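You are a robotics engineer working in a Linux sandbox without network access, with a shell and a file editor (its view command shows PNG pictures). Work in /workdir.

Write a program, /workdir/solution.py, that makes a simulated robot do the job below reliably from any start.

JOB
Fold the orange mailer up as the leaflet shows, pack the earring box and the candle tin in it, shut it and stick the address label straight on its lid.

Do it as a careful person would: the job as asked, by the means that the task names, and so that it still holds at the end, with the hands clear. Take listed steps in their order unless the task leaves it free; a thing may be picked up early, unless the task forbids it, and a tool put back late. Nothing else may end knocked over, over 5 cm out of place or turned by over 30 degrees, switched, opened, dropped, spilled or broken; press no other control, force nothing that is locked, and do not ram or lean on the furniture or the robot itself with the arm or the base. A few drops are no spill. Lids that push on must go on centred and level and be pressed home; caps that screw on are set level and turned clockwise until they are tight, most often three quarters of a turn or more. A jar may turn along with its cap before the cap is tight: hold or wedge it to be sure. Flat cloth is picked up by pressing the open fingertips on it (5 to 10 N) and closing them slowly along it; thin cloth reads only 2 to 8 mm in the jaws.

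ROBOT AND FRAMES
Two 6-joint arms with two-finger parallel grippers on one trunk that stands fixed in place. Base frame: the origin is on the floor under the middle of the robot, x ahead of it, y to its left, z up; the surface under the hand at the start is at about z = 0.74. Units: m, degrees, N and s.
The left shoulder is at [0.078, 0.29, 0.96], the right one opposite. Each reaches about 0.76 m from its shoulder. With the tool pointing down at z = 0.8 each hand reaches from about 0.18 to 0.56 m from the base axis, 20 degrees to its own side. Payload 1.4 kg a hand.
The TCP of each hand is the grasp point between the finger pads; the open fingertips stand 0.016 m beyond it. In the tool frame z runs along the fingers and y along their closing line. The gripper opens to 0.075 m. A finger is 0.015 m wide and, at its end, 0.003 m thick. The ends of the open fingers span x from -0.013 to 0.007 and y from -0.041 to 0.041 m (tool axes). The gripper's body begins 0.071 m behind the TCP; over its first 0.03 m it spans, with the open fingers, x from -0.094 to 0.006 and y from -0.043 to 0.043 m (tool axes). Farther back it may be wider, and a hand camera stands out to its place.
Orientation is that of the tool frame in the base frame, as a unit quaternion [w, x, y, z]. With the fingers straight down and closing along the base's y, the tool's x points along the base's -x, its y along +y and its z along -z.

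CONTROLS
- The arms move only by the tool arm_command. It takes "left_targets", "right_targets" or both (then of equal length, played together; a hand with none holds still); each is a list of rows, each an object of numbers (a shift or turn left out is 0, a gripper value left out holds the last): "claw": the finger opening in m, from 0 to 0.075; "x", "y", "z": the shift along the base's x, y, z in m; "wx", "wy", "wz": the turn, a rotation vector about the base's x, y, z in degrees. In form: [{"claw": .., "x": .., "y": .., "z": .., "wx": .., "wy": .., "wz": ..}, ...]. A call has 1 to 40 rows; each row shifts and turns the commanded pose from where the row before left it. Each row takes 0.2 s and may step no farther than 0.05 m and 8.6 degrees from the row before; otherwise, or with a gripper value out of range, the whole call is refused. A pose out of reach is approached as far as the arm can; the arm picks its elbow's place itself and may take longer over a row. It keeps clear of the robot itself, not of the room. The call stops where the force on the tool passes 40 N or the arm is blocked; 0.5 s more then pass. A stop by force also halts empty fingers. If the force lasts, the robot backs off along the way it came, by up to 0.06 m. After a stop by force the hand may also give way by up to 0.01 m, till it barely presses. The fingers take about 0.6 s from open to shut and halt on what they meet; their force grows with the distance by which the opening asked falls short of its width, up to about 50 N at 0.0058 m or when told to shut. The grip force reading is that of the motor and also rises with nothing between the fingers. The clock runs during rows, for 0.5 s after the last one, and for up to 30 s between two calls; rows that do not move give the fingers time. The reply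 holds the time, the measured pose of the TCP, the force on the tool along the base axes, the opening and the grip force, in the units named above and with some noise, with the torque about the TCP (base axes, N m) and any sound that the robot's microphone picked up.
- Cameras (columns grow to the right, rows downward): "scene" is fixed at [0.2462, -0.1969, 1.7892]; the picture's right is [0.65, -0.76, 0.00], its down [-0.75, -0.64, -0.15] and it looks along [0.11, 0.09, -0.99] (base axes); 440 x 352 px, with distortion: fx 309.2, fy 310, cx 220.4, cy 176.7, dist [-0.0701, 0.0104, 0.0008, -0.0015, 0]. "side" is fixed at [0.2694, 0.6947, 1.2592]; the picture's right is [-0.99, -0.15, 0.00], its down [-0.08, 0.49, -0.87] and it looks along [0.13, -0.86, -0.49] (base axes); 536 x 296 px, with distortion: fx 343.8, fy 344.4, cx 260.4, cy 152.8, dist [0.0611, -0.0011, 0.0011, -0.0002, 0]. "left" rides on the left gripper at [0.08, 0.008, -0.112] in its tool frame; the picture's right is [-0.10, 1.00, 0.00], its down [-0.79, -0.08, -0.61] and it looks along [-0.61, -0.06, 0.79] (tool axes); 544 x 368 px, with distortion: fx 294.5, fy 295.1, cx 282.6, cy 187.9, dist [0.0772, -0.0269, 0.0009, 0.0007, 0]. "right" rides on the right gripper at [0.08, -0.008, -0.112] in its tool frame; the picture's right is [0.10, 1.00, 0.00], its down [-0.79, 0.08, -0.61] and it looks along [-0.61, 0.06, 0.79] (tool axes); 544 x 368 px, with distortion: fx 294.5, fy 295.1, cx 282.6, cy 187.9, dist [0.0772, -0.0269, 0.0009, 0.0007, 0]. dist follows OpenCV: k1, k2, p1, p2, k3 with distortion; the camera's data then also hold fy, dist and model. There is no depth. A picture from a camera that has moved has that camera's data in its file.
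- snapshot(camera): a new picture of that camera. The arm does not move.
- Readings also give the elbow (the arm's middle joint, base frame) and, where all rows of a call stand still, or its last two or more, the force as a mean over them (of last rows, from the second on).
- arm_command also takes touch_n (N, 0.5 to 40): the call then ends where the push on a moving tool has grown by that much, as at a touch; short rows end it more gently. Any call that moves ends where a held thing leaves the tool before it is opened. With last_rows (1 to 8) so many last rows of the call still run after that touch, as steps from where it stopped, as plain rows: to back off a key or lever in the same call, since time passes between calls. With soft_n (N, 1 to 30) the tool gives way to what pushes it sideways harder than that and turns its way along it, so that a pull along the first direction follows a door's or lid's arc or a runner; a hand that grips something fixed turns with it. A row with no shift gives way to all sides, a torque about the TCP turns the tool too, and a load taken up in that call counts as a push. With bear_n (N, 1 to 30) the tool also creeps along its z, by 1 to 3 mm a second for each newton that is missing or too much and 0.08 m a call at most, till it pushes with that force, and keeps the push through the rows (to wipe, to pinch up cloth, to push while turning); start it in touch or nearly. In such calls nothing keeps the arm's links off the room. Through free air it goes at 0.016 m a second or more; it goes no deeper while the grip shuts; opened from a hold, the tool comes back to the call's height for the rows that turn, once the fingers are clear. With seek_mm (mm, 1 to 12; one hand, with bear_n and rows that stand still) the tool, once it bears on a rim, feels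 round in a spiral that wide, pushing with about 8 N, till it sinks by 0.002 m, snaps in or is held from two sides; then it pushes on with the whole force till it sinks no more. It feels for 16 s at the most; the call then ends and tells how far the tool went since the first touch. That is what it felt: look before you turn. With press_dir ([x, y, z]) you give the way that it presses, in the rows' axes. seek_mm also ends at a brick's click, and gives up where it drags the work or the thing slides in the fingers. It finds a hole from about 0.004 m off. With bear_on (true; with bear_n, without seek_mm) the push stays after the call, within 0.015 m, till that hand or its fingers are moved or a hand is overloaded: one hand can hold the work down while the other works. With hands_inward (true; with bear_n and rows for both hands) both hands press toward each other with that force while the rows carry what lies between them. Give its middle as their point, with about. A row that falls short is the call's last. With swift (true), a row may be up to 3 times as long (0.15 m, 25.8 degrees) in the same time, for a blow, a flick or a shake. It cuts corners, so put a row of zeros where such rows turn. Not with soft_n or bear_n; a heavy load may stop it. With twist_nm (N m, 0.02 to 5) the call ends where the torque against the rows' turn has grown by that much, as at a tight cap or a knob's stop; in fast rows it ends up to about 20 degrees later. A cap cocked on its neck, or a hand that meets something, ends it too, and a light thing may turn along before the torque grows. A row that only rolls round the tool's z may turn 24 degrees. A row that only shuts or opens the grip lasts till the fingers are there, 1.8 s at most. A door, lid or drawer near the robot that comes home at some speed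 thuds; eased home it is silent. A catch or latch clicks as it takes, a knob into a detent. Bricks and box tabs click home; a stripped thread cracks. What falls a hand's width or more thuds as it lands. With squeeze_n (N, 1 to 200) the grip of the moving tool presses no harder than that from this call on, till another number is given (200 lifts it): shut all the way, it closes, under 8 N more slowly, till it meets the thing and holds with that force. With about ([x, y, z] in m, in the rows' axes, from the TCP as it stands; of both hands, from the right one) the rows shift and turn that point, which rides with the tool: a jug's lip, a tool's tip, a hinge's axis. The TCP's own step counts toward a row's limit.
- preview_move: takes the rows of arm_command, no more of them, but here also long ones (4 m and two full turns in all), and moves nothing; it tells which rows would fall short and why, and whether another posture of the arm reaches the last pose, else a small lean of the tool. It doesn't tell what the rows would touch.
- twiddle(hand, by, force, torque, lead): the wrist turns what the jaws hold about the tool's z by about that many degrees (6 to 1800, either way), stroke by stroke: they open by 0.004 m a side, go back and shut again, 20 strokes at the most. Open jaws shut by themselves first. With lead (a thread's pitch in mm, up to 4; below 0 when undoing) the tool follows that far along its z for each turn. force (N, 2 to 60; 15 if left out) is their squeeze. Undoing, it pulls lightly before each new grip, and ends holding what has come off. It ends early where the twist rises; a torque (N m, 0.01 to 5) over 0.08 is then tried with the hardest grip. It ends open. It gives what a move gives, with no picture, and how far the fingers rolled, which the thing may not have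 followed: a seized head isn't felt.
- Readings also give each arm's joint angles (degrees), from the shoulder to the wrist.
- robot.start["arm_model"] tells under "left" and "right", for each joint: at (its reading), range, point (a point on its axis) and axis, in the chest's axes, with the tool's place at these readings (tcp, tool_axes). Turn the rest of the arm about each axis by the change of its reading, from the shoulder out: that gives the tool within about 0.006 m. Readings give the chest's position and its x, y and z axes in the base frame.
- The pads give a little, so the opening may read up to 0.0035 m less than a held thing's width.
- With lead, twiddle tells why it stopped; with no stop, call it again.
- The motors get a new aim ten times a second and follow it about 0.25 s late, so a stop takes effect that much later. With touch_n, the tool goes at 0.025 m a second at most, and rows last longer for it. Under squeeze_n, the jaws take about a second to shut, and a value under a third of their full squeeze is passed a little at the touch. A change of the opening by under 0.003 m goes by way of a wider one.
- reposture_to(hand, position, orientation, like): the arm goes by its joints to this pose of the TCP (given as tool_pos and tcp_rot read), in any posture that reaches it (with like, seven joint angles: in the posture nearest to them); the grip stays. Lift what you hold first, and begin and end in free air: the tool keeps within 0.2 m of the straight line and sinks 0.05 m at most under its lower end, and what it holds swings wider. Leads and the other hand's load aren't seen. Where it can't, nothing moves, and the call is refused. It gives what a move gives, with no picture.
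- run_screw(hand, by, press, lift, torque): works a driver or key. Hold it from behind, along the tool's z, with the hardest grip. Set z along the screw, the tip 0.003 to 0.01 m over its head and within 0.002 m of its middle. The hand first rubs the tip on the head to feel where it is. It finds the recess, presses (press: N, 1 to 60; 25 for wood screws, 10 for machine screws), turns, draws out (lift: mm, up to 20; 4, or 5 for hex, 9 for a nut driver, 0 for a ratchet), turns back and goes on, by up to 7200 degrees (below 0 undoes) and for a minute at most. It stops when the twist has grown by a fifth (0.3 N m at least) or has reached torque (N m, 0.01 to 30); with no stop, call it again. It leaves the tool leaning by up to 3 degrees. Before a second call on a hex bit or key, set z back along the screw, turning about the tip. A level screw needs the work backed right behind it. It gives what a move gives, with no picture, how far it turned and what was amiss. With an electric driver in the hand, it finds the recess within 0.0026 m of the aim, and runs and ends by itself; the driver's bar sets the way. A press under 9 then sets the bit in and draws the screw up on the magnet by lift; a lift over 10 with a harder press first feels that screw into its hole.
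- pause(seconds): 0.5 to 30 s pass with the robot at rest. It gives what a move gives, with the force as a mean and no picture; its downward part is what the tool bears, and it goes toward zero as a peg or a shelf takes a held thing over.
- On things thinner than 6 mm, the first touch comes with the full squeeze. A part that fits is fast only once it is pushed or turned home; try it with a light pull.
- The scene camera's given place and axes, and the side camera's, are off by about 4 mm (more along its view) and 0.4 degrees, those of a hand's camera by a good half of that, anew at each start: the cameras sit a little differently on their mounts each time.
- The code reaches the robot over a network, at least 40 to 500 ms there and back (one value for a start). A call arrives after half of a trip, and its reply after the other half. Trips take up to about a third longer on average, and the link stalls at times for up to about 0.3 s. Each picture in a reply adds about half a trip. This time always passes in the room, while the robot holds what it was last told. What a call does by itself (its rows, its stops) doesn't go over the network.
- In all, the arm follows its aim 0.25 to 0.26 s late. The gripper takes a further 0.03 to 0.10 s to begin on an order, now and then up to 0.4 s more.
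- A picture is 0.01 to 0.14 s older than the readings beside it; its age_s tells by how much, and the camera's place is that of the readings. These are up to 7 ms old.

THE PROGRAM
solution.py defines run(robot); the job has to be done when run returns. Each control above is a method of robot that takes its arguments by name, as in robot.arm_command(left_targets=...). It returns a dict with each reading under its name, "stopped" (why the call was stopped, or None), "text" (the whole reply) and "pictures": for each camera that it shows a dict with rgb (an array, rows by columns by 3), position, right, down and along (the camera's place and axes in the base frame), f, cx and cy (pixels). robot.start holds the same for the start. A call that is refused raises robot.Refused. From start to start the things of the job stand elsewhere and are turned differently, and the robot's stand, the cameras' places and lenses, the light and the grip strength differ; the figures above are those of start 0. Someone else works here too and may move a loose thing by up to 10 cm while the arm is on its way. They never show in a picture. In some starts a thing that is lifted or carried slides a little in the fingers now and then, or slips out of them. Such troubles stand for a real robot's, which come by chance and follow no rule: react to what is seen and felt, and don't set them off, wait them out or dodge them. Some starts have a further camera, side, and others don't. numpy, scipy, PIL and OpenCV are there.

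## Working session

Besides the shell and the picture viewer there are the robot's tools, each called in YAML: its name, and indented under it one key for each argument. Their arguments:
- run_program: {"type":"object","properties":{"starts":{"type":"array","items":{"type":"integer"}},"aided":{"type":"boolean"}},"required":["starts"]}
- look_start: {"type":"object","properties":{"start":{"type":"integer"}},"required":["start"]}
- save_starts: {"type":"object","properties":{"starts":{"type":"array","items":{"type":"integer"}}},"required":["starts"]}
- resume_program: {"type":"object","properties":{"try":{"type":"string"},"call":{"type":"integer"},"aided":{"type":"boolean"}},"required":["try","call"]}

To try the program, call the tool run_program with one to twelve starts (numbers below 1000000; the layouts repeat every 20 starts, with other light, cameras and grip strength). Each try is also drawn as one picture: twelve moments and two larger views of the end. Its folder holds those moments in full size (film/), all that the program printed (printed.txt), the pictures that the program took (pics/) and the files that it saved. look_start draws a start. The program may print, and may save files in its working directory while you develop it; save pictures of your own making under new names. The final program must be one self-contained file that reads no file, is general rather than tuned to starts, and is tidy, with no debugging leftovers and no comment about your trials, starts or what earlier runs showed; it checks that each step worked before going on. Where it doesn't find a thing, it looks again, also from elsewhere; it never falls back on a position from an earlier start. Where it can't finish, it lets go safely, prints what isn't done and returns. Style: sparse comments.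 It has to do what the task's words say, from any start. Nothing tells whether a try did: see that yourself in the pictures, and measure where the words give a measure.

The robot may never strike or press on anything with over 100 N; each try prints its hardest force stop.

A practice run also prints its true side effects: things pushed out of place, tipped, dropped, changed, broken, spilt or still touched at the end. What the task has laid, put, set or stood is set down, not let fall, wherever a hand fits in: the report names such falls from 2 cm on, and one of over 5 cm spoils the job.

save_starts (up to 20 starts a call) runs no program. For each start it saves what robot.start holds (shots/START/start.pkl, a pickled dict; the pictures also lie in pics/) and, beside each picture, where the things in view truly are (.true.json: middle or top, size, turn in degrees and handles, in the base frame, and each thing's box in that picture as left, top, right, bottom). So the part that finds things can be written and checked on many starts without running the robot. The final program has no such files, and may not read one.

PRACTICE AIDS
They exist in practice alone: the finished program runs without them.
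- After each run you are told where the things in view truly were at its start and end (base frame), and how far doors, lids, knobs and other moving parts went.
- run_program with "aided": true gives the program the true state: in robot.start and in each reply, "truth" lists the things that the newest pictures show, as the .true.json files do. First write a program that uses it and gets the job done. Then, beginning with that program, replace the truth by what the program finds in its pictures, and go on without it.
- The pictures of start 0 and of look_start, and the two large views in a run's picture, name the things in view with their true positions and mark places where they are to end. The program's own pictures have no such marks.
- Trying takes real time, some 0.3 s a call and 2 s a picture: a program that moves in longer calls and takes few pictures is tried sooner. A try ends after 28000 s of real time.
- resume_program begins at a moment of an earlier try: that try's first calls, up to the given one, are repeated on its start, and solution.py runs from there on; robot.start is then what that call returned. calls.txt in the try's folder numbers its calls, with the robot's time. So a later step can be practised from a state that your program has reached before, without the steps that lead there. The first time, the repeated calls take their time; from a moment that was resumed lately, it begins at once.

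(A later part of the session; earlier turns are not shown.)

```bash
cd /workdir; cat src/core.py
```

```text
"""Folds the mailer, packs it, shuts it and labels it.

Lengths are in mm and angles in degrees. The world frame is the robot's base frame lifted to the table top.
"""
import copy
import re
from itertools import islice

import cv2
import numpy as np
from scipy.ndimage import map_coordinates
from scipy.optimize import least_squares
from scipy.spatial.transform import Rotation

TABLE = np.array([0, 0, 740.0])
HANDS = ('left', 'right')
SIDE = {'left': 1, 'right': -1}
EYE = np.eye(3)


class Trouble(Exception):
    pass


# ---------------------------------------------------------------- geometry

def rx(a):
    c, s = np.cos(np.radians(a)), np.sin(np.radians(a))
    return np.array([[1, 0, 0], [0, c, -s], [0, s, c]])


def ry(a):
    c, s = np.cos(np.radians(a)), np.sin(np.radians(a))
    return np.array([[c, 0, s], [0, 1, 0], [-s, 0, c]])


def rz(a):
    c, s = np.cos(np.radians(a)), np.sin(np.radians(a))
    return np.array([[c, -s, 0], [s, c, 0], [0, 0, 1]])


def turn(v):
    return cv2.Rodrigues(np.radians(np.asarray(v, float)))[0]


def unturn(R):
    return np.degrees(Rotation.from_matrix(R).as_rotvec())


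def wrap(a):
    return (a + 180) % 360 - 180


def polar(r, a):
    return r * np.array([np.cos(np.radians(a)), np.sin(np.radians(a))])


def heading(v):
    return np.degrees(np.arctan2(v[1], v[0]))


def norm(v):
    return np.sqrt(np.sum(np.square(v), -1))


def place(pose):
    """Axes and origin of a pose (x, y, yaw) on the table."""
    return rz(pose[2]), np.array([pose[0], pose[1], 0.0])


DOWN = np.diag([-1.0, 1.0, -1.0])


def tilt(az, pitch=0, roll=0):
    """Tool down, its slanted side facing az degrees left of +y; pitch tips it that way, roll to its left."""
    return rz(90 + az) @ ry(-pitch) @ rx(roll) @ DOWN


def lean(az, x, y):
    """Tool down, its slanted side facing az, with its body leaning toward +x and +y by these angles."""
    return turn((-y, x, 0)) @ tilt(az)


# ---------------------------------------------------------------- arms

LIMITS = np.array([[-148, 173], [-88, 118], [2, 175], [-88, 88], [2, 178], [-118, 118]], float)
STIFFNESS = np.array([85, 85, 85, 15, 15, 12.0]) * 1000
DEAD_BAND = np.array([0.27, 0.75, 0.46, 0.42, 0.42, 0.42])
PLAY = np.array([0.15, 0.06, 0, 0, 0.04, 0.04])
FLEX = np.array([0, 0.05, 0.03, 0.38, 0.37, 0.3])
BEYOND = np.triu(np.tile([0, 1.3, 1.0, 0.45, 0.35, 0.65], (6, 1)))
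SHOULDER = np.array([60, 300, 220.9])
UPPER, FORE, WRIST, BEND = 264, 252.5, 74.4, 13.65
FLANGE = np.array([44, 0, 166.3])
TIP = np.array([-1, 0, 16.0])


def chain(q, sg):
    """TCP, tool axes, and a point and direction of each joint's axis."""
    o = SHOULDER * [1, sg, 1]
    R = rz(-sg * q[0])
    points, axes = [o], [np.array([0, 0, -sg * 1.0])]
    for step, angle in (((20, 0, 0), q[1]), ((0, 0, UPPER), q[2] - BEND), ((0, 0, FORE), q[3] + BEND)):
        o = o + R @ step
        points.append(o)
        axes.append(R[:, 1])
        R = R @ ry(angle)
    o = o + WRIST * R[:, 2]
    axes.append(-sg * R[:, 0])
    R = R @ rx(-sg * (q[4] - 90))
    axes.append(-sg * R[:, 2])
    R = R @ rz(-sg * q[5])
    return o + R @ FLANGE, R, np.array(points + [o, o]), np.array(axes)


def solve(p, R, sg):
    """Joint angles for a TCP pose, and how much farther the arm could stretch."""
    w = p - R @ FLANGE - SHOULDER * [1, sg, 1]
    az = heading(w)
    M = rz(-az) @ R
    pitch = np.arctan2(M[0, 2], M[2, 2]) % (2 * np.pi)
    r = np.hypot(w[0], w[1]) - 20 - WRIST * np.sin(pitch)
    z = w[2] - WRIST * np.cos(pitch)
    e = np.arccos(min(1, max(-1, (r * r + z * z - UPPER ** 2 - FORE ** 2) / (2 * UPPER * FORE))))
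    q2 = np.degrees(np.arctan2(r, z) - np.arctan2(FORE * np.sin(e), UPPER + FORE * np.cos(e)))
    q3 = np.degrees(e) + BEND
    q = np.array([-sg * az, q2, q3, np.degrees(pitch) - q2 - q3,
                  90 + sg * np.degrees(np.arcsin(min(1, max(-1, M[1, 2])))),
                  -sg * np.degrees(np.arctan2(M[1, 0], M[1, 1]))])
    return q, UPPER + FORE - np.hypot(r, z)


def sag(q, sg):
    """How far the joints give under the arm's weight without the readings showing it."""
    _, R, J, axes = chain(q, sg)
    centres = np.array([J[1], (J[1] + J[2]) / 2, (J[2] + J[3]) / 2, (J[3] + J[4]) / 2, J[4] + 20 * R[:, 2],
                        J[4] + R @ [10, 0, 80]])
    lever = BEYOND @ centres - BEYOND.sum(1)[:, None] * J
    torque = 9.81e-3 * (lever[:, 0] * axes[:, 1] - lever[:, 1] * axes[:, 0])
    return FLEX * torque + 0.11 * np.tanh(torque / [1, 0.3, 0.3, 0.1, 0.1, 0.5])


BLADE = np.array([(-1, 2, 13, 4), (-5, 3, 3, 7), (-3, 5, -12, 9), (-19, 5, -12, 9), (-5, 8, -33, 12), (-25, 8, -33, 12),
                  (-42, 8, -33, 12), (-6, 12, -55, 14), (-32, 12, -55, 14), (-58, 12, -55, 14), (-82, 12, -58, 13)], float)
PALM = np.array([(x, y, -76, 17) for x in (-80, -56, -32, -8) for y in (-28, 0, 28)]
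                + [(-44, 0, z, 33) for z in (-105, -130, -155, -180)]
                + [(x, 0, -122, 10) for x in (0, 20, 40, 60)] + [(90, 0, -123, 25)], float)
TRUNK = [(EYE, np.array([0, 0, 130]), np.array([145, 450, 25])), (EYE, np.array([0, 0, 460]), np.array([70, 70, 350]))]


def spheres(q, sg, claw):
    """Centres and radii of spheres that cover an arm from its elbow on, the fingers first."""
    p, R, J, axes = chain(q, sg)
    blade = BLADE + [0, claw / 2, 0, 0]
    hand = np.vstack([blade, blade * [1, -1, 1, 1], PALM])
    links = np.vstack([J[4] + np.outer([-15, 30, 70], sg * axes[4]), J[3] + np.outer([-15, 15], axes[3]),
                       J[2] + np.outer(np.arange(6) / 6, J[3] - J[2])])
    return np.vstack([p + hand[:, :3] @ R.T, links]), np.concatenate([hand[:, 3], np.full(len(links), 38)])


def stack(boxes):
    return [np.array(column) for column in zip(*boxes)]


def gap(body, boxes):
    """The least distance of the spheres from the boxes (stacked axes, centres, half sizes)."""
    centres, radii = body
    R, c, half = boxes
    return (norm(np.maximum(np.abs((centres - c[:, None]) @ R) - half[:, None], 0)) - radii).min()


def apart(a, b):
    return (norm(a[0][:, None] - b[0]) - a[1][:, None] - b[1]).min()


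def route(start, goal, room, margin):
    """Joint waypoints that keep room(q) over the margin, except close to the two ends."""
    lever = np.resize([7, 7, 5, 4, 3, 2.0], len(start))
    far = lambda a, b: norm((a - b) * lever)
    ends = [(q, room(q) - 3) for q in (start, goal)]

    def free(a, b):
        steps = np.linspace(a, b, int(far(a, b) / 12) + 2)[1:]
        return all(room(q) >= min([margin] + [r + 0.15 * far(q, e) for e, r in ends]) for q in steps)

    if free(start, goal):
        return [start, goal]
    if len(start) > 6:
        return None
    rng = np.random.default_rng(0)
    trees = [[[start]], [[goal]]]
    for k in range(1500):
        spread = 15 + k / 15
        aim = np.clip(start + rng.random() * (goal - start) + spread * rng.uniform(-1, 1, 6), *(LIMITS + [5, -5]).T)
        a = min(trees[k % 2], key=lambda path: far(path[-1], aim))
        q = a[-1] + (aim - a[-1]) * min(1, 80 / far(aim, a[-1]))
        again, stretch = solve(*chain(q, 1)[:2], 1)
        if stretch < 4 or np.abs(again - q).max() > 0.1 or not free(a[-1], q):
            continue
        trees[k % 2].append(a + [q])
        b = min(trees[1 - k % 2], key=lambda path: far(path[-1], q))
        if free(q, b[-1]):
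            path = (a + [q] + b[::-1])[::1 - 2 * (k % 2)]
            for _ in range(40):
                i, j = np.sort(rng.uniform(0, len(path) - 1, 2))
                u, v = (path[int(t)] + t % 1 * (path[int(t) + 1] - path[int(t)]) for t in (i, j))
                if int(j) > int(i) and free(u, v):
                    path = path[:int(i) + 1] + [u, v] + path[int(j) + 1:]
            return path
    return None


class Way:
    """A waypoint: a fingertip's place (finger +1 or -1, 0 for their middle) and the force it exerts."""

    def __init__(self, tip, R, claw, finger=0, force=(0, 0, 0), speed=150):
        self.tip, self.R, self.claw, self.finger, self.speed = np.asarray(tip, float), R, claw, finger, speed
        self.force = np.asarray(force, float)
        self.p = self.tip - R @ (TIP + [0, finger * claw / 2, 0])

    def but(self, **changes):
        """A copy with these changes and, unless one is given, no force."""
        return Way(**{'tip': self.tip, 'R': self.R, 'claw': self.claw, 'finger': self.finger, 'speed': self.speed, **changes})

    def by(self, x=0, y=0, z=0, **changes):
        return self.but(tip=self.tip + [x, y, z], **changes)

    def back(self, distance, **changes):
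        return self.but(tip=self.tip - distance * self.R[:, 2], **changes)

    def moved(self, R, t):
        return self.but(tip=R @ self.tip + t, R=R @ self.R, force=R @ self.force)

    def mirrored(self):
        flip = np.array([-1, 1, 1])
        return self.but(tip=flip * self.tip, R=flip[:, None] * self.R * [1, -1, 1], finger=-self.finger,
                        force=flip * self.force)


class Arm:
    """One arm. Its error holds the joints' offsets, the shift and turn of its base, and those of its camera."""

    def __init__(self, name, reply):
        self.name, self.sg = name, SIDE[name]
        self.bias, self.drag = np.zeros(6), np.zeros(6)
        self.correct(np.r_[np.zeros(10), -0.8, np.zeros(7)])
        self.read(reply)
        self.claw = self.opening
        self.lost = self.reset = False
        self.load = None
        self.resync()

    def correct(self, error):
        self.error, self.offset, self.Rb = error, error[:6], turn(error[9:12])
        shoulder = SHOULDER * [1, self.sg, 1]
        self.tb = shoulder + error[6:9] - self.Rb @ shoulder
        along = np.array([-0.6092, -self.sg * 0.06, 0.7907])
        right = np.cross(along, [0, 0, 1])
        self.lens = np.array([79.5, self.sg * 7.8, -111.7]), np.c_[right, np.cross(along, right), along]
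        self.lens = self.lens[0], self.lens[1] / norm(self.lens[1].T)

    def read(self, reply):
        w, x, y, z = reply[self.name + '_tcp_rot']
        self.seen = 1000 * np.array(reply[self.name + '_tool_pos']) - TABLE, Rotation.from_quat([x, y, z, w]).as_matrix()
        self.q = solve(*self.seen, self.sg)[0]
        self.opening = 1000 * reply[self.name + '_opening']

    def resync(self):
        self.sent, self.aim, self.push = self.seen, self.q.copy(), np.zeros(3)
        self.drag = np.zeros(6)

    def forward(self, q):
        """The true pose of the TCP at these readings."""
        p, R = chain(q + self.offset + sag(q + self.offset, self.sg), self.sg)[:2]
        return self.Rb @ p + self.tb, self.Rb @ R

    def inverse(self, p, R, exact=True):
        """The readings for a true pose, and the room left to the limits (mm of stretch or degrees)."""
        q, stretch = solve((p - self.tb) @ self.Rb, self.Rb.T @ R, self.sg)
        q = q - self.offset - (sag(q - sag(q, self.sg), self.sg) if exact else 0)
        return q, min((q - LIMITS[:, 0]).min(), (LIMITS[:, 1] - q).min(), stretch)

    def body(self, q=None, claw=None):
        centres, radii = spheres((self.q if q is None else q) + self.offset, self.sg, self.claw if claw is None else claw)
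        return centres @ self.Rb.T + self.tb, radii

    def laden(self, q, claw):
        """The body with one more sphere for what the hand carries."""
        centres, radii = self.body(q, claw)
        if not self.load:
            return centres, radii
        p, R = self.forward(q)
        return np.vstack([centres, p + self.load['ahead'] * R[:, 2]]), np.r_[radii, self.load['radius']]

    def dropped(self):
        return bool(self.load) and self.opening < self.load['width'] - 6

    def camera(self, q, drag):
        p, R = self.forward(q - PLAY * drag)
        Rc = R @ self.lens[1]
        return p + R @ self.lens[0] + Rc @ self.error[12:15], Rc @ turn(self.error[15:])

    def tip(self, finger=0):
        p, R = self.forward(self.q - PLAY * self.drag)
        return p + R @ (TIP + [0, finger * self.opening / 2, 0])

    def give(self, q, force):
        """Joint deflections that make the fingertip exert this force."""
        p, R, points, axes = chain(q, self.sg)
        return np.degrees(np.cross(axes, p + R @ TIP - points) @ force / STIFFNESS)

    def softness(self, q, direction):
        """How many mm the fingertip gives for each newton along this direction."""
        p, R, points, axes = chain(q, self.sg)
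        return (np.cross(axes, p + R @ TIP - points) @ direction) ** 2 @ (1 / STIFFNESS)

    def steps(self, a, b):
        """How many rows the leg from state a to waypoint b needs."""
        p, R, force = a
        q = self.inverse(b.p, b.R, False)[0]
        sunk = norm(chain(q + self.give(q, b.force - force), self.sg)[0] - chain(q, self.sg)[0])
        spin = norm(unturn(b.R @ R.T))
        return int(np.ceil(max((norm(b.p - p) + sunk) / (0.2 * b.speed), spin / min(6.0, 1 + 0.045 * b.speed), 1) - 1e-6))

    def row(self, p, R, force, claw):
        q = self.inverse(p, R)[0]
        if np.abs(q - self.aim).max() > 0.01:
            self.drag = np.clip(self.drag + (q - self.aim) / 0.08, -1, 1)
        self.aim, self.push, self.claw, self.reset = q, force, claw, False
        p, R = chain(q + self.drag * (DEAD_BAND + PLAY) - self.bias + self.give(q, force), self.sg)[:2]
        shift, spin = p - self.sent[0], unturn(R @ self.sent[1].T)
        scale = min(1, 49 / (norm(shift) + 1e-9), 8.5 / (norm(spin) + 1e-9))
        shift, spin = shift * scale, spin * scale
        self.sent = self.sent[0] + shift, turn(spin) @ self.sent[1]
        row = dict(zip(('x', 'y', 'z', 'wx', 'wy', 'wz'), map(float, np.r_[shift / 1000, spin])))
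        return dict(row, claw=float(np.clip(claw / 1000, 0, 0.075)))


class Rig:
    def __init__(self, robot):
        self.robot = robot
        self.arms = {h: Arm(h, robot.start) for h in HANDS}
        self.text = ''

    def call(self, control, **arguments):
        reply = getattr(self.robot, control)(**arguments)
        if 'left_tool_pos' in reply:
            for arm in self.arms.values():
                arm.read(reply)
        self.text += reply['text']
        return reply

    def move(self, paths, hold=0, **options):
        """Plays the hands' waypoints leg by leg together. Returns why it stopped early, or None."""
        arms = [self.arms[h] for h in paths]
        state = {a.name: (*a.forward(a.aim), a.push) for a in arms}
        plan = {a.name: [] for a in arms}
        for leg in range(max(map(len, paths.values()))):
            ways = {a.name: paths[a.name][min(leg, len(paths[a.name]) - 1)] for a in arms}
            n = max(a.steps(state[a.name], ways[a.name]) for a in arms)
            for a in arms:
                (p, R, force), w = state[a.name], ways[a.name]
                spin = unturn(w.R @ R.T)
                for t in np.arange(1, n + 1) / n:
                    plan[a.name].append((p + t * (w.p - p), turn(t * spin) @ R, force + t * (w.force - force), w.claw))
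                state[a.name] = w.p, w.R, w.force
        return self.play({h: rows + rows[-1:] * hold for h, rows in plan.items()}, **options)

    def play(self, plan, **options):
        count, first = len(next(iter(plan.values()))), 0
        while first < count:
            part = {h: rows[first:first + 40] for h, rows in plan.items()}
            for a in self.arms.values():
                # a stop takes the push off an idle hand too
                if a.reset and a.name not in plan and a.push.any():
                    part[a.name] = [(*a.forward(a.aim), a.push, a.claw)] * min(40, count - first)
            reply = self.call('arm_command', **options,
                              **{h + '_targets': [self.arms[h].row(*s) for s in rows] for h, rows in part.items()})
            stop = reply['stopped'] or ('out of reach' if 'out of reach' in reply['text'] else None)
            if not stop:
                first += 40
                continue
            for a in self.arms.values():
                if a.name in plan:
                    a.resync()
                    a.lost |= not reply['stopped']
                elif reply['stopped']:
                    a.sent, a.reset = a.seen, True
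            row = re.search(r'row (\d+)', stop)
            if 'left the tool' not in stop or not row or any(a.dropped() for a in self.arms.values()):
                return stop
            first += max(int(row.group(1)) - 1, 1)
        return None

    def anchor(self, arm):
        """After a row out of reach the commanded pose is unknown; this sets it to the present one."""
        p, R = arm.seen
        self.call('reposture_to', hand=arm.name, position=((p + TABLE) / 1000).tolist(),
                  orientation=np.roll(Rotation.from_matrix(R).as_quat(), 1).tolist())
        arm.resync()
        arm.sent, arm.lost = (p, R), False

    def travel(self, goals, clear, margin=20):
        """Takes the hands through free air to these waypoints, together where they can, else in the given order."""
        arms = [self.arms[h] for h in goals]
        ends = []
        for a in arms:
            if a.lost:
                self.anchor(a)
            q, room = a.inverse(goals[a.name].p, goals[a.name].R)
            if room < 0:
                raise Trouble(f'the {a.name} hand cannot reach {goals[a.name].tip.round()}')
            ends.append(q)
            a.bias *= 1 - min(0.7, np.abs(q - a.aim).max() / 60)
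        idle = [a.body() for a in self.arms.values() if a not in arms]

        def room(q):
            moving = [a.laden(joints, max(a.opening, goals[a.name].claw)) for a, joints in zip(arms, q.reshape(-1, 6))]
            return min([clear(body) for body in moving] + [apart(*moving, *idle) - 12])

        path = route(np.concatenate([a.aim for a in arms]), np.concatenate(ends), room, margin)
        if path is None and len(arms) > 1:
            for h in goals:
                self.travel({h: goals[h]}, clear, margin)
            return
        if path is None and margin > 8:
            return self.travel(goals, clear, margin / 2)
        if path is None:
            raise Trouble(f'no free way for the {arms[0].name} hand')
        fine = np.vstack([path[:1]] + [np.linspace(a, b, 12)[1:] for a, b in zip(path, path[1:])]).reshape(-1, len(arms), 6)
        cost = np.full(len(fine) - 1, 1e-6)
        for k, a in enumerate(arms):
            poses = [chain(q, a.sg)[:2] for q in fine[:, k]]
            cost = np.maximum(cost, [max(norm(p1 - p0) / 42, norm(unturn(R1 @ R0.T)) / 7.5)
                                     for (p0, R0), (p1, R1) in zip(poses, poses[1:])])
        clock = np.r_[0, np.cumsum(cost)]
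        ticks = np.linspace(0, clock[-1], int(clock[-1]) + 2)[1:]
        plan = {}
        for k, a in enumerate(arms):
            joints = np.array([np.interp(ticks, clock, column) for column in fine[:, k].T]).T
            plan[a.name] = [(*a.forward(q), np.zeros(3), goals[a.name].claw) for q in joints]
        stop = self.play(plan)
        if stop:
            raise Trouble(f'a move through free air was stopped: {stop}')

    def settle(self, *hands, within=1.2):
        """Takes out what friction has left, for hands in free air."""
        for _ in range(2):
            rows = {}
            for a in map(self.arms.get, hands):
                p, R = a.forward(a.aim)
                if norm(p + R @ TIP - a.tip()) < within:
                    continue
                miss = a.aim - a.q + PLAY * a.drag
                way = np.where(np.abs(a.drag) > 0.99, a.drag, np.sign(miss))
                a.bias = np.clip(a.bias - np.where(way == a.drag, miss, 0), -1.5, 1.5)
                # a joint that has overshot goes back and comes again from the same side
                a.drag = np.where(miss * way < -0.08, -1.3 * way, way)
                rows[a.name + '_targets'] = [a.row(p, R, a.push, a.claw) for _ in range(2)]
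                a.drag = way
                rows[a.name + '_targets'] += [a.row(p, R, a.push, a.claw) for _ in range(2)]
            if not rows:
                return
            self.call('arm_command', **rows)
```

```bash
cd /workdir; cat src/card.py; cat src/hands.py
```

```text
from core import *

# ---------------------------------------------------------------- the mailer (x right, y toward the lid)

CARD = 3.0


def _both(half):
    return half + [(-x, y) for x, y in half[::-1]]


def _panels():
    """name: (parent, a point of its crease, the crease's axis, outline in the flat blank)"""
    ear = [(79.8, 55), (124.5, 55), (127, 57.5), (127, 91), (103, 105), (79.8, 107)]
    panels = {
        'base': (None, (0, 0), (0, 0), _both([(83.2, -51.5), (83.2, 51.5)])),
        'front': ('base', (0, -51.5), (-1, 0),
                  _both([(2, -98.7), (7.5, -101.5), (11, -109.5), (79.8, -109.5), (79.8, -51.5)])),
        'back': ('base', (0, 51.5), (1, 0), _both([(79.8, 51.5), (79.8, 109.3)])),
        'lid': ('back', (0, 109.3), (1, 0), _both([(72, 109.3), (72, 209)])),
        'flap': ('lid', (0, 209), (1, 0), _both([(67, 209), (67, 243), (65.5, 250), (61, 256.5), (54, 260), (48, 261)])),
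    }
    for s, end in ((1, '+'), (-1, '-')):
        for name, parent, x, outline in (
                ('outer', 'base', 83.2, [(83.2, -53), (141.2, -53), (141.2, 53), (83.2, 53)]),
                ('top', 'outer' + end, 141.2, [(141.2, -48.7), (148, -48.7), (148, 48.7), (141.2, 48.7)]),
                ('inner', 'top' + end, 148, [(148, -48.5), (204.5, -46), (204.5, -11), (207, -9), (207, 9), (204.5, 11),
                                             (204.5, 46), (148, 48.5)]),
                ('front ear', 'front', 79.8, [(x, -y) for x, y in ear[::-1]]),
                ('back ear', 'back', 79.8, ear),
                ('wing', 'lid', 72, [(72, 111), (80, 112.5), (88, 116), (97, 122.5), (105, 131), (113, 142), (121, 154),
                                     (121, 185), (72, 201.5)])):
            panels[name + end] = parent, (s * x, 0), (0, -s), [(s * x, y) for x, y in outline[::s]]
    return {n: (p, np.r_[o, CARD / 2], np.r_[a, 0.0], np.c_[np.array(v), np.full(len(v), CARD / 2)])
            for n, (p, o, a, v) in panels.items()}


PANELS = _panels()
NAMES = list(PANELS)


def fold(angles, R=EYE, t=np.zeros(3)):
    """Each panel's rotation and shift from the flat blank, for these crease angles and this pose of the base."""
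    frames = {'base': (R, t)}
    for name, (parent, origin, axis, _) in PANELS.items():
        if parent:
            Rp, tp = frames[parent]
            Rc = Rp @ turn(axis * angles[name]) if angles.get(name) else Rp
            frames[name] = Rc, tp + (Rp - Rc) @ origin
    return frames


def panel_boxes(frames):
    """Bounding boxes (axes, centre, half size) of the panels."""
    boxes = []
    for name, (R, t) in frames.items():
        low, high = PANELS[name][3].min(0), PANELS[name][3].max(0)
        boxes.append((R, R @ (low + high) / 2 + t, (high - low + [0, 0, CARD]) / 2))
    return boxes
from vision import *

# ---------------------------------------------------------------- moving and looking round the mailer

PARK = {h: Way((165, SIDE[h] * 230, 225), tilt(-90, 10), 40) for h in HANDS}
FLAT = dict({name: 0.0 for name in NAMES[1:]}, x=420, y=0, yaw=0, on_back=False)
SURVEY = {'left': [(420, 320, 0), (560, 220, 0), (330, 420, 0), (330, 150, 0), (560, 420, 0), (450, 0, 0)],
          'right': [(450, -300, 40), (570, -280, 40), (330, -300, 40), (450, -120, 40)]}
AIMS = np.array([tilt(*a) for a in np.random.default_rng(0).uniform((-220, -35, -45), (40, 40, 45), (4000, 3))])


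class Moved(Trouble):
    pass


class Hands(Rig):
    """Waypoints are given in the mailer's frame for the right hand at work; with s = -1 they are mirrored."""

    def __init__(self, robot):
        super().__init__(robot)
        self.state, self.things, self.s = dict(FLAT), {}, 1
        self.room = self.scene = self.tape = None
        self.grips = {}

    # ------------------------------------------------ moves

    def roles(self):
        """The working hand and the other one."""
        return HANDS[::-self.s]

    def placed(self, hand, way):
        """A hand that holds the mailer keeps to the pose at which it took it."""
        return (way if self.s > 0 else way.mirrored()).moved(*place(self.grips.get(hand, pose_of(self.state))))

    def clearance(self):
        boxes = TRUNK + panel_boxes(shape(self.state))
        boxes += [(EYE, np.array([*self.things[n][:2], 9]), np.array([32, 32, 9])) for n in GOODS if n in self.things]
        solids = stack(boxes)

        def clear(body):
            (x, y, z), radii = body[0].T, body[1]
            around = self.room.gaps(body[0]) if self.room else np.min([z - 80, 600 + 0.45 * z - x, y + 410], 0)
            return min(gap(body, solids), (np.minimum(around, z) - radii).min())
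        return clear

    def fly(self, goals, margin=20):
        """Free travel to waypoints in the world; a hand that is in the way is parked first."""
        ends = {h: self.arms[h].laden(self.arms[h].inverse(w.p, w.R)[0], w.claw) for h, w in goals.items()}
        first = next(iter(goals))
        second = HANDS[first == 'left']
        if second not in self.grips and apart(ends[first], self.arms[second].body()) < 15:
            self.travel({second: PARK[second].but(claw=self.arms[second].claw)}, self.clearance(), margin)
        self.travel(goals, self.clearance(), margin)

    def play_ways(self, paths, settle=False, **options):
        stop = self.move(paths, **options)
        if stop:
            raise Trouble(f'a move was stopped: {stop}')
        if settle:
            self.settle(*[h for h, ways in paths.items() if h not in self.grips and not ways[-1].force.any()])

    def go(self, work=None, other=None):
        if self.tape is not None:
            return self.do(work and [work], other and [other])
        self.fly({h: self.placed(h, w) for h, w in zip(self.roles()[::-1], (other, work)) if w})

    def do(self, work=None, other=None, **options):
        paths = {h: [self.placed(h, w) for w in ways] for h, ways in zip(self.roles(), (work, other)) if ways}
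        if self.tape is None:
            return self.play_ways(paths, **options)
        for leg in range(max(map(len, paths.values()))):
            self.tape.append({h: ways[min(leg, len(ways) - 1)] for h, ways in paths.items()})

    def wait(self, seconds):
        if self.tape is None:
            self.call('pause', seconds=seconds)

    def expect(self, **angles):
        """Notes the creases' new angles; a name that ends in _ means the working hand's side."""
        self.state = {**self.state, **{self.crease(n): a for n, a in angles.items()}}
        if self.tape is not None:
            self.tape.append({'card': shape(self.state)})

    def crease(self, name):
        return name[:-1].replace('_', ' ') + '-+'[self.s > 0] if name.endswith('_') else name

    def angle(self, name):
        return self.state[self.crease(name)]

    # ------------------------------------------------ pictures

    def view(self, camera, slack=None):
        picture = self.call('snapshot', camera=camera)['pictures'][camera]
        bodies = [a.body(claw=a.opening) for a in self.arms.values()]
        if camera == 'scene':
            return View(picture, *(self.scene or camera_of(picture)), bodies, slack or (0.5, 0.03))
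        arm = self.arms[camera]
        return View(picture, *arm.camera(joints_of(arm, picture), arm.drag), bodies, slack or (0.7, 0.12))

    def vantages(self, hand, target, distances, other, ray=None, margin=25):
        """Free poses from which the hand's camera sees the target, those that look along the ray first."""
        arm, clear = self.arms[hand], self.clearance()
        rays = AIMS @ arm.lens[1] @ [0, -0.17, 0.985]
        order = np.argsort(-rays @ ray) if ray is not None else np.arange(len(rays))
        for k in order[rays[order, 2] < -0.5][:1500]:
            eye = target - np.interp(k % 7, (0, 6), distances) * rays[k]
            way = Way(eye - AIMS[k] @ (arm.lens[0] - TIP), AIMS[k], 75)
            q, room = arm.inverse(way.p, way.R, False)
            if room > 8:
                body = arm.body(q, 75)
                sight = np.linspace(eye, target, 12)[:-3], np.zeros(9)
                if min(clear(body), apart(body, other) - 10) > margin and apart(sight, other) > 10:
                    yield way, q

    def watch(self, distances=(260, 360), **aims):
        """Points the hands' cameras along (target, ray). Returns the hands that got there."""
        goals = {}
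        for hand, (target, ray) in aims.items():
            arm, other = self.arms[hand], self.arms[HANDS[hand == 'left']]
            there = goals.get(other.name, PARK[other.name] if other.name in aims else None)
            body = other.body(other.inverse(there.p, there.R)[0], 75) if there else other.body()
            options = list(islice(self.vantages(hand, np.array(target, float), distances, body, np.array(ray)), 6))
            if options:
                goals[hand] = min(options, key=lambda option: norm(option[1] - arm.q))[0]
        if goals:
            self.fly(goals)
            self.wait(0.5)
        return list(goals)

    def sweep(self, hand):
        """The fixed camera's view, then the hand's views of its part of the table."""
        yield self.view('scene')
        for spot in SURVEY[hand]:
            if self.watch((330, 420), **{hand: (spot, (0.3, 0, -1))}):
                yield self.view(hand)

    def judge(self, views, state, loose):
        """Fits a guess of the state. Returns its score, the state and the share of the edges that were found."""
        slack = {n: 14 if n in loose else 4 if state[n] > 3 else 0.7 for n in NAMES[1:]}
        views = [copy.copy(v) for v in views]
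        state = fit(views, state, dict(x=12, y=12, yaw=6), (22, 16, 11))[0]
        state, evidence = fit(views, state, dict(slack, x=8, y=8, yaw=4), (12, 8, 5, 3, 2))
        found, sought = sum(evidence['found'].values()), sum(evidence['sought'].values())
        return found - 0.6 * (sought - found) + match(views, state) / 100, state, found / (sought + 30)

    def look(self, *hands, before=None):
        """Measures the mailer. Creases that should have changed since the state before may have stayed behind."""
        if self.tape is not None:
            return
        views, before = [self.view(camera) for camera in ('scene',) + hands], before or self.state
        loose = [n for n in NAMES[1:] if abs(self.state[n] - before[n]) > 10]
        best = self.judge(views, self.state, loose)
        changes = [{n: before[n] + share * (self.state[n] - before[n])} for n in loose for share in (0, 0.5)]
        for change in [before] * bool(loose) + changes:
            rival = self.judge(views, {**best[1], **change}, loose)
            best = rival if rival[0] > best[0] + 12 else best
        for guess in (self.state, before)[:1 + bool(loose)]:
            if best[2] < 0.55:
                guess = find_mailer(views[0], guess, guess['yaw'] + np.arange(-60, 61, 6))
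                best = max(best, self.judge(views, guess, loose), key=lambda b: b[0]) if guess else best
        if best[2] < 0.4:
            raise Trouble('the mailer does not look as it should')
        self.state = best[1]

    def inspect(self, before=None):
        """Looks at the mailer from both sides, with the hands free."""
        middle = place(pose_of(self.state))[1] + [0, 0, 30]
        self.look(*self.watch(**{h: (middle, (0.3, -0.6 * SIDE[h], -0.75)) for h in HANDS}), before=before)

    def confirm(self, *hands):
        """Makes sure, just before touching it, that the mailer is still in its place."""
        if self.tape is not None:
            return
        known = self.state
        self.look(*hands)
        shift = pose_of(self.state) - pose_of(known)
        if norm(shift * [1, 1, 2]) > 14:
            raise Moved('the mailer has been moved')
        self.state = known

    # ------------------------------------------------ survey

    def locate_blank(self):
        for view in self.sweep('left'):
            state = find_mailer(view, FLAT, range(-180, 180, 5))
            if state:
                return fit([view], state, dict(x=20, y=20, yaw=10))[0]
        raise Trouble('the flat mailer is nowhere to be seen')

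    def sights(self, hand):
        """Fits the hand's camera to the blank from widely different postures."""
        arm, R, t = self.arms[hand], *place(pose_of(self.state))
        ways, joints = zip(*islice(self.vantages(hand, t + R @ [0, 40, 0], (250, 400), self.arms[HANDS[hand == 'left']].body(),
                                                 margin=45), 120))
        distance, order = norm(np.array(joints)[:, None] - np.array(joints)), []
        while len(order) < min(10, len(ways)):
            order.append(distance[order].min(0).argmax() if order else distance.sum(0).argmin())
        found = []
        for k in sorted(order[:6], key=lambda k: joints[k][5]) + order[6:]:
            self.fly({hand: ways[k]}, 35)
            self.wait(0.5)
            view = self.view(hand, (25, 5))
            evidence = fit([view], self.state, {}, (30, 22, 15, 10, 6, 4, 2.5, 2, 2))[1]
            if sum(evidence['found'].values()) > max(90, 0.7 * sum(evidence['sought'].values())):
                found.append((arm, arm.q.copy(), arm.drag.copy(), view, weight_of(evidence)))
            if len(found) == 6:
                break
        return found

    def survey(self):
        """Calibrates the arms and the fixed camera on the flat blank, and maps the table."""
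        self.fly(PARK, 35)
        self.state = self.locate_blank()
        for _ in range(3):
            fixed, sights, first = [self.view('scene', (5, 0.4))], [], self.state
            self.room = Room(fixed, [], first, {})
            for hand in HANDS:
                sights.append(self.sights(hand))
                fixed.append(self.view('scene'))
                self.fly({hand: PARK[hand]}, 35)
            self.state = self.locate_blank()
            if norm(pose_of(self.state)[:2] - pose_of(first)[:2]) < 4 and min(map(len, sights)) >= 3:
                pose, misfit = calibrate(list(self.arms.values()), sights[0] + sights[1], pose_of(first))
                if misfit < 2:
                    break
        else:
            raise Trouble('the cameras could not be calibrated on the mailer')
        self.state = posed(first, pose)
        fit(fixed[:1], self.state, {}, (22, 15, 8, 4, 2.5, 2))
        self.scene = fixed[0].p, fixed[0].R
        for view in fixed:
            view.p, view.R = self.scene
        others = [self.view(h) for h in self.watch((330, 420), **{h: (SURVEY[h][0], (0.3, 0, -1)) for h in HANDS})]
        fixed.append(self.view('scene'))
        self.room = Room(fixed, others, self.state, {})
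        for name in GOODS + (LABEL,):
            self.seek(name, fixed[:2] + others)
        self.room = Room(fixed, others, self.state, self.things)

    def seek(self, name, views=()):
        """Finds a thing on the table, in the given views or else in new ones."""
        allowed = (GRID[..., 0] > self.room.front) & (GRID[..., 0] < 780) & (GRID[..., 1] > self.room.right)
        allowed &= (self.room.low < 30) | (self.room.tall < 30) if name == LABEL else GRID[..., 1] < 620
        found = [f for f in (find(view, name, allowed) for view in views) if f]
        fresh = self.sweep(HANDS[name == LABEL])
        while not found or max(f[1] for f in found) < 1.15:
            view = next(fresh, None)
            if view is None:
                break
            found += filter(None, [find(view, name, allowed)])
        if not found:
            raise Trouble(f'the {name} is nowhere to be seen')
        self.things[name] = max(found, key=lambda f: f[1])[0]
```

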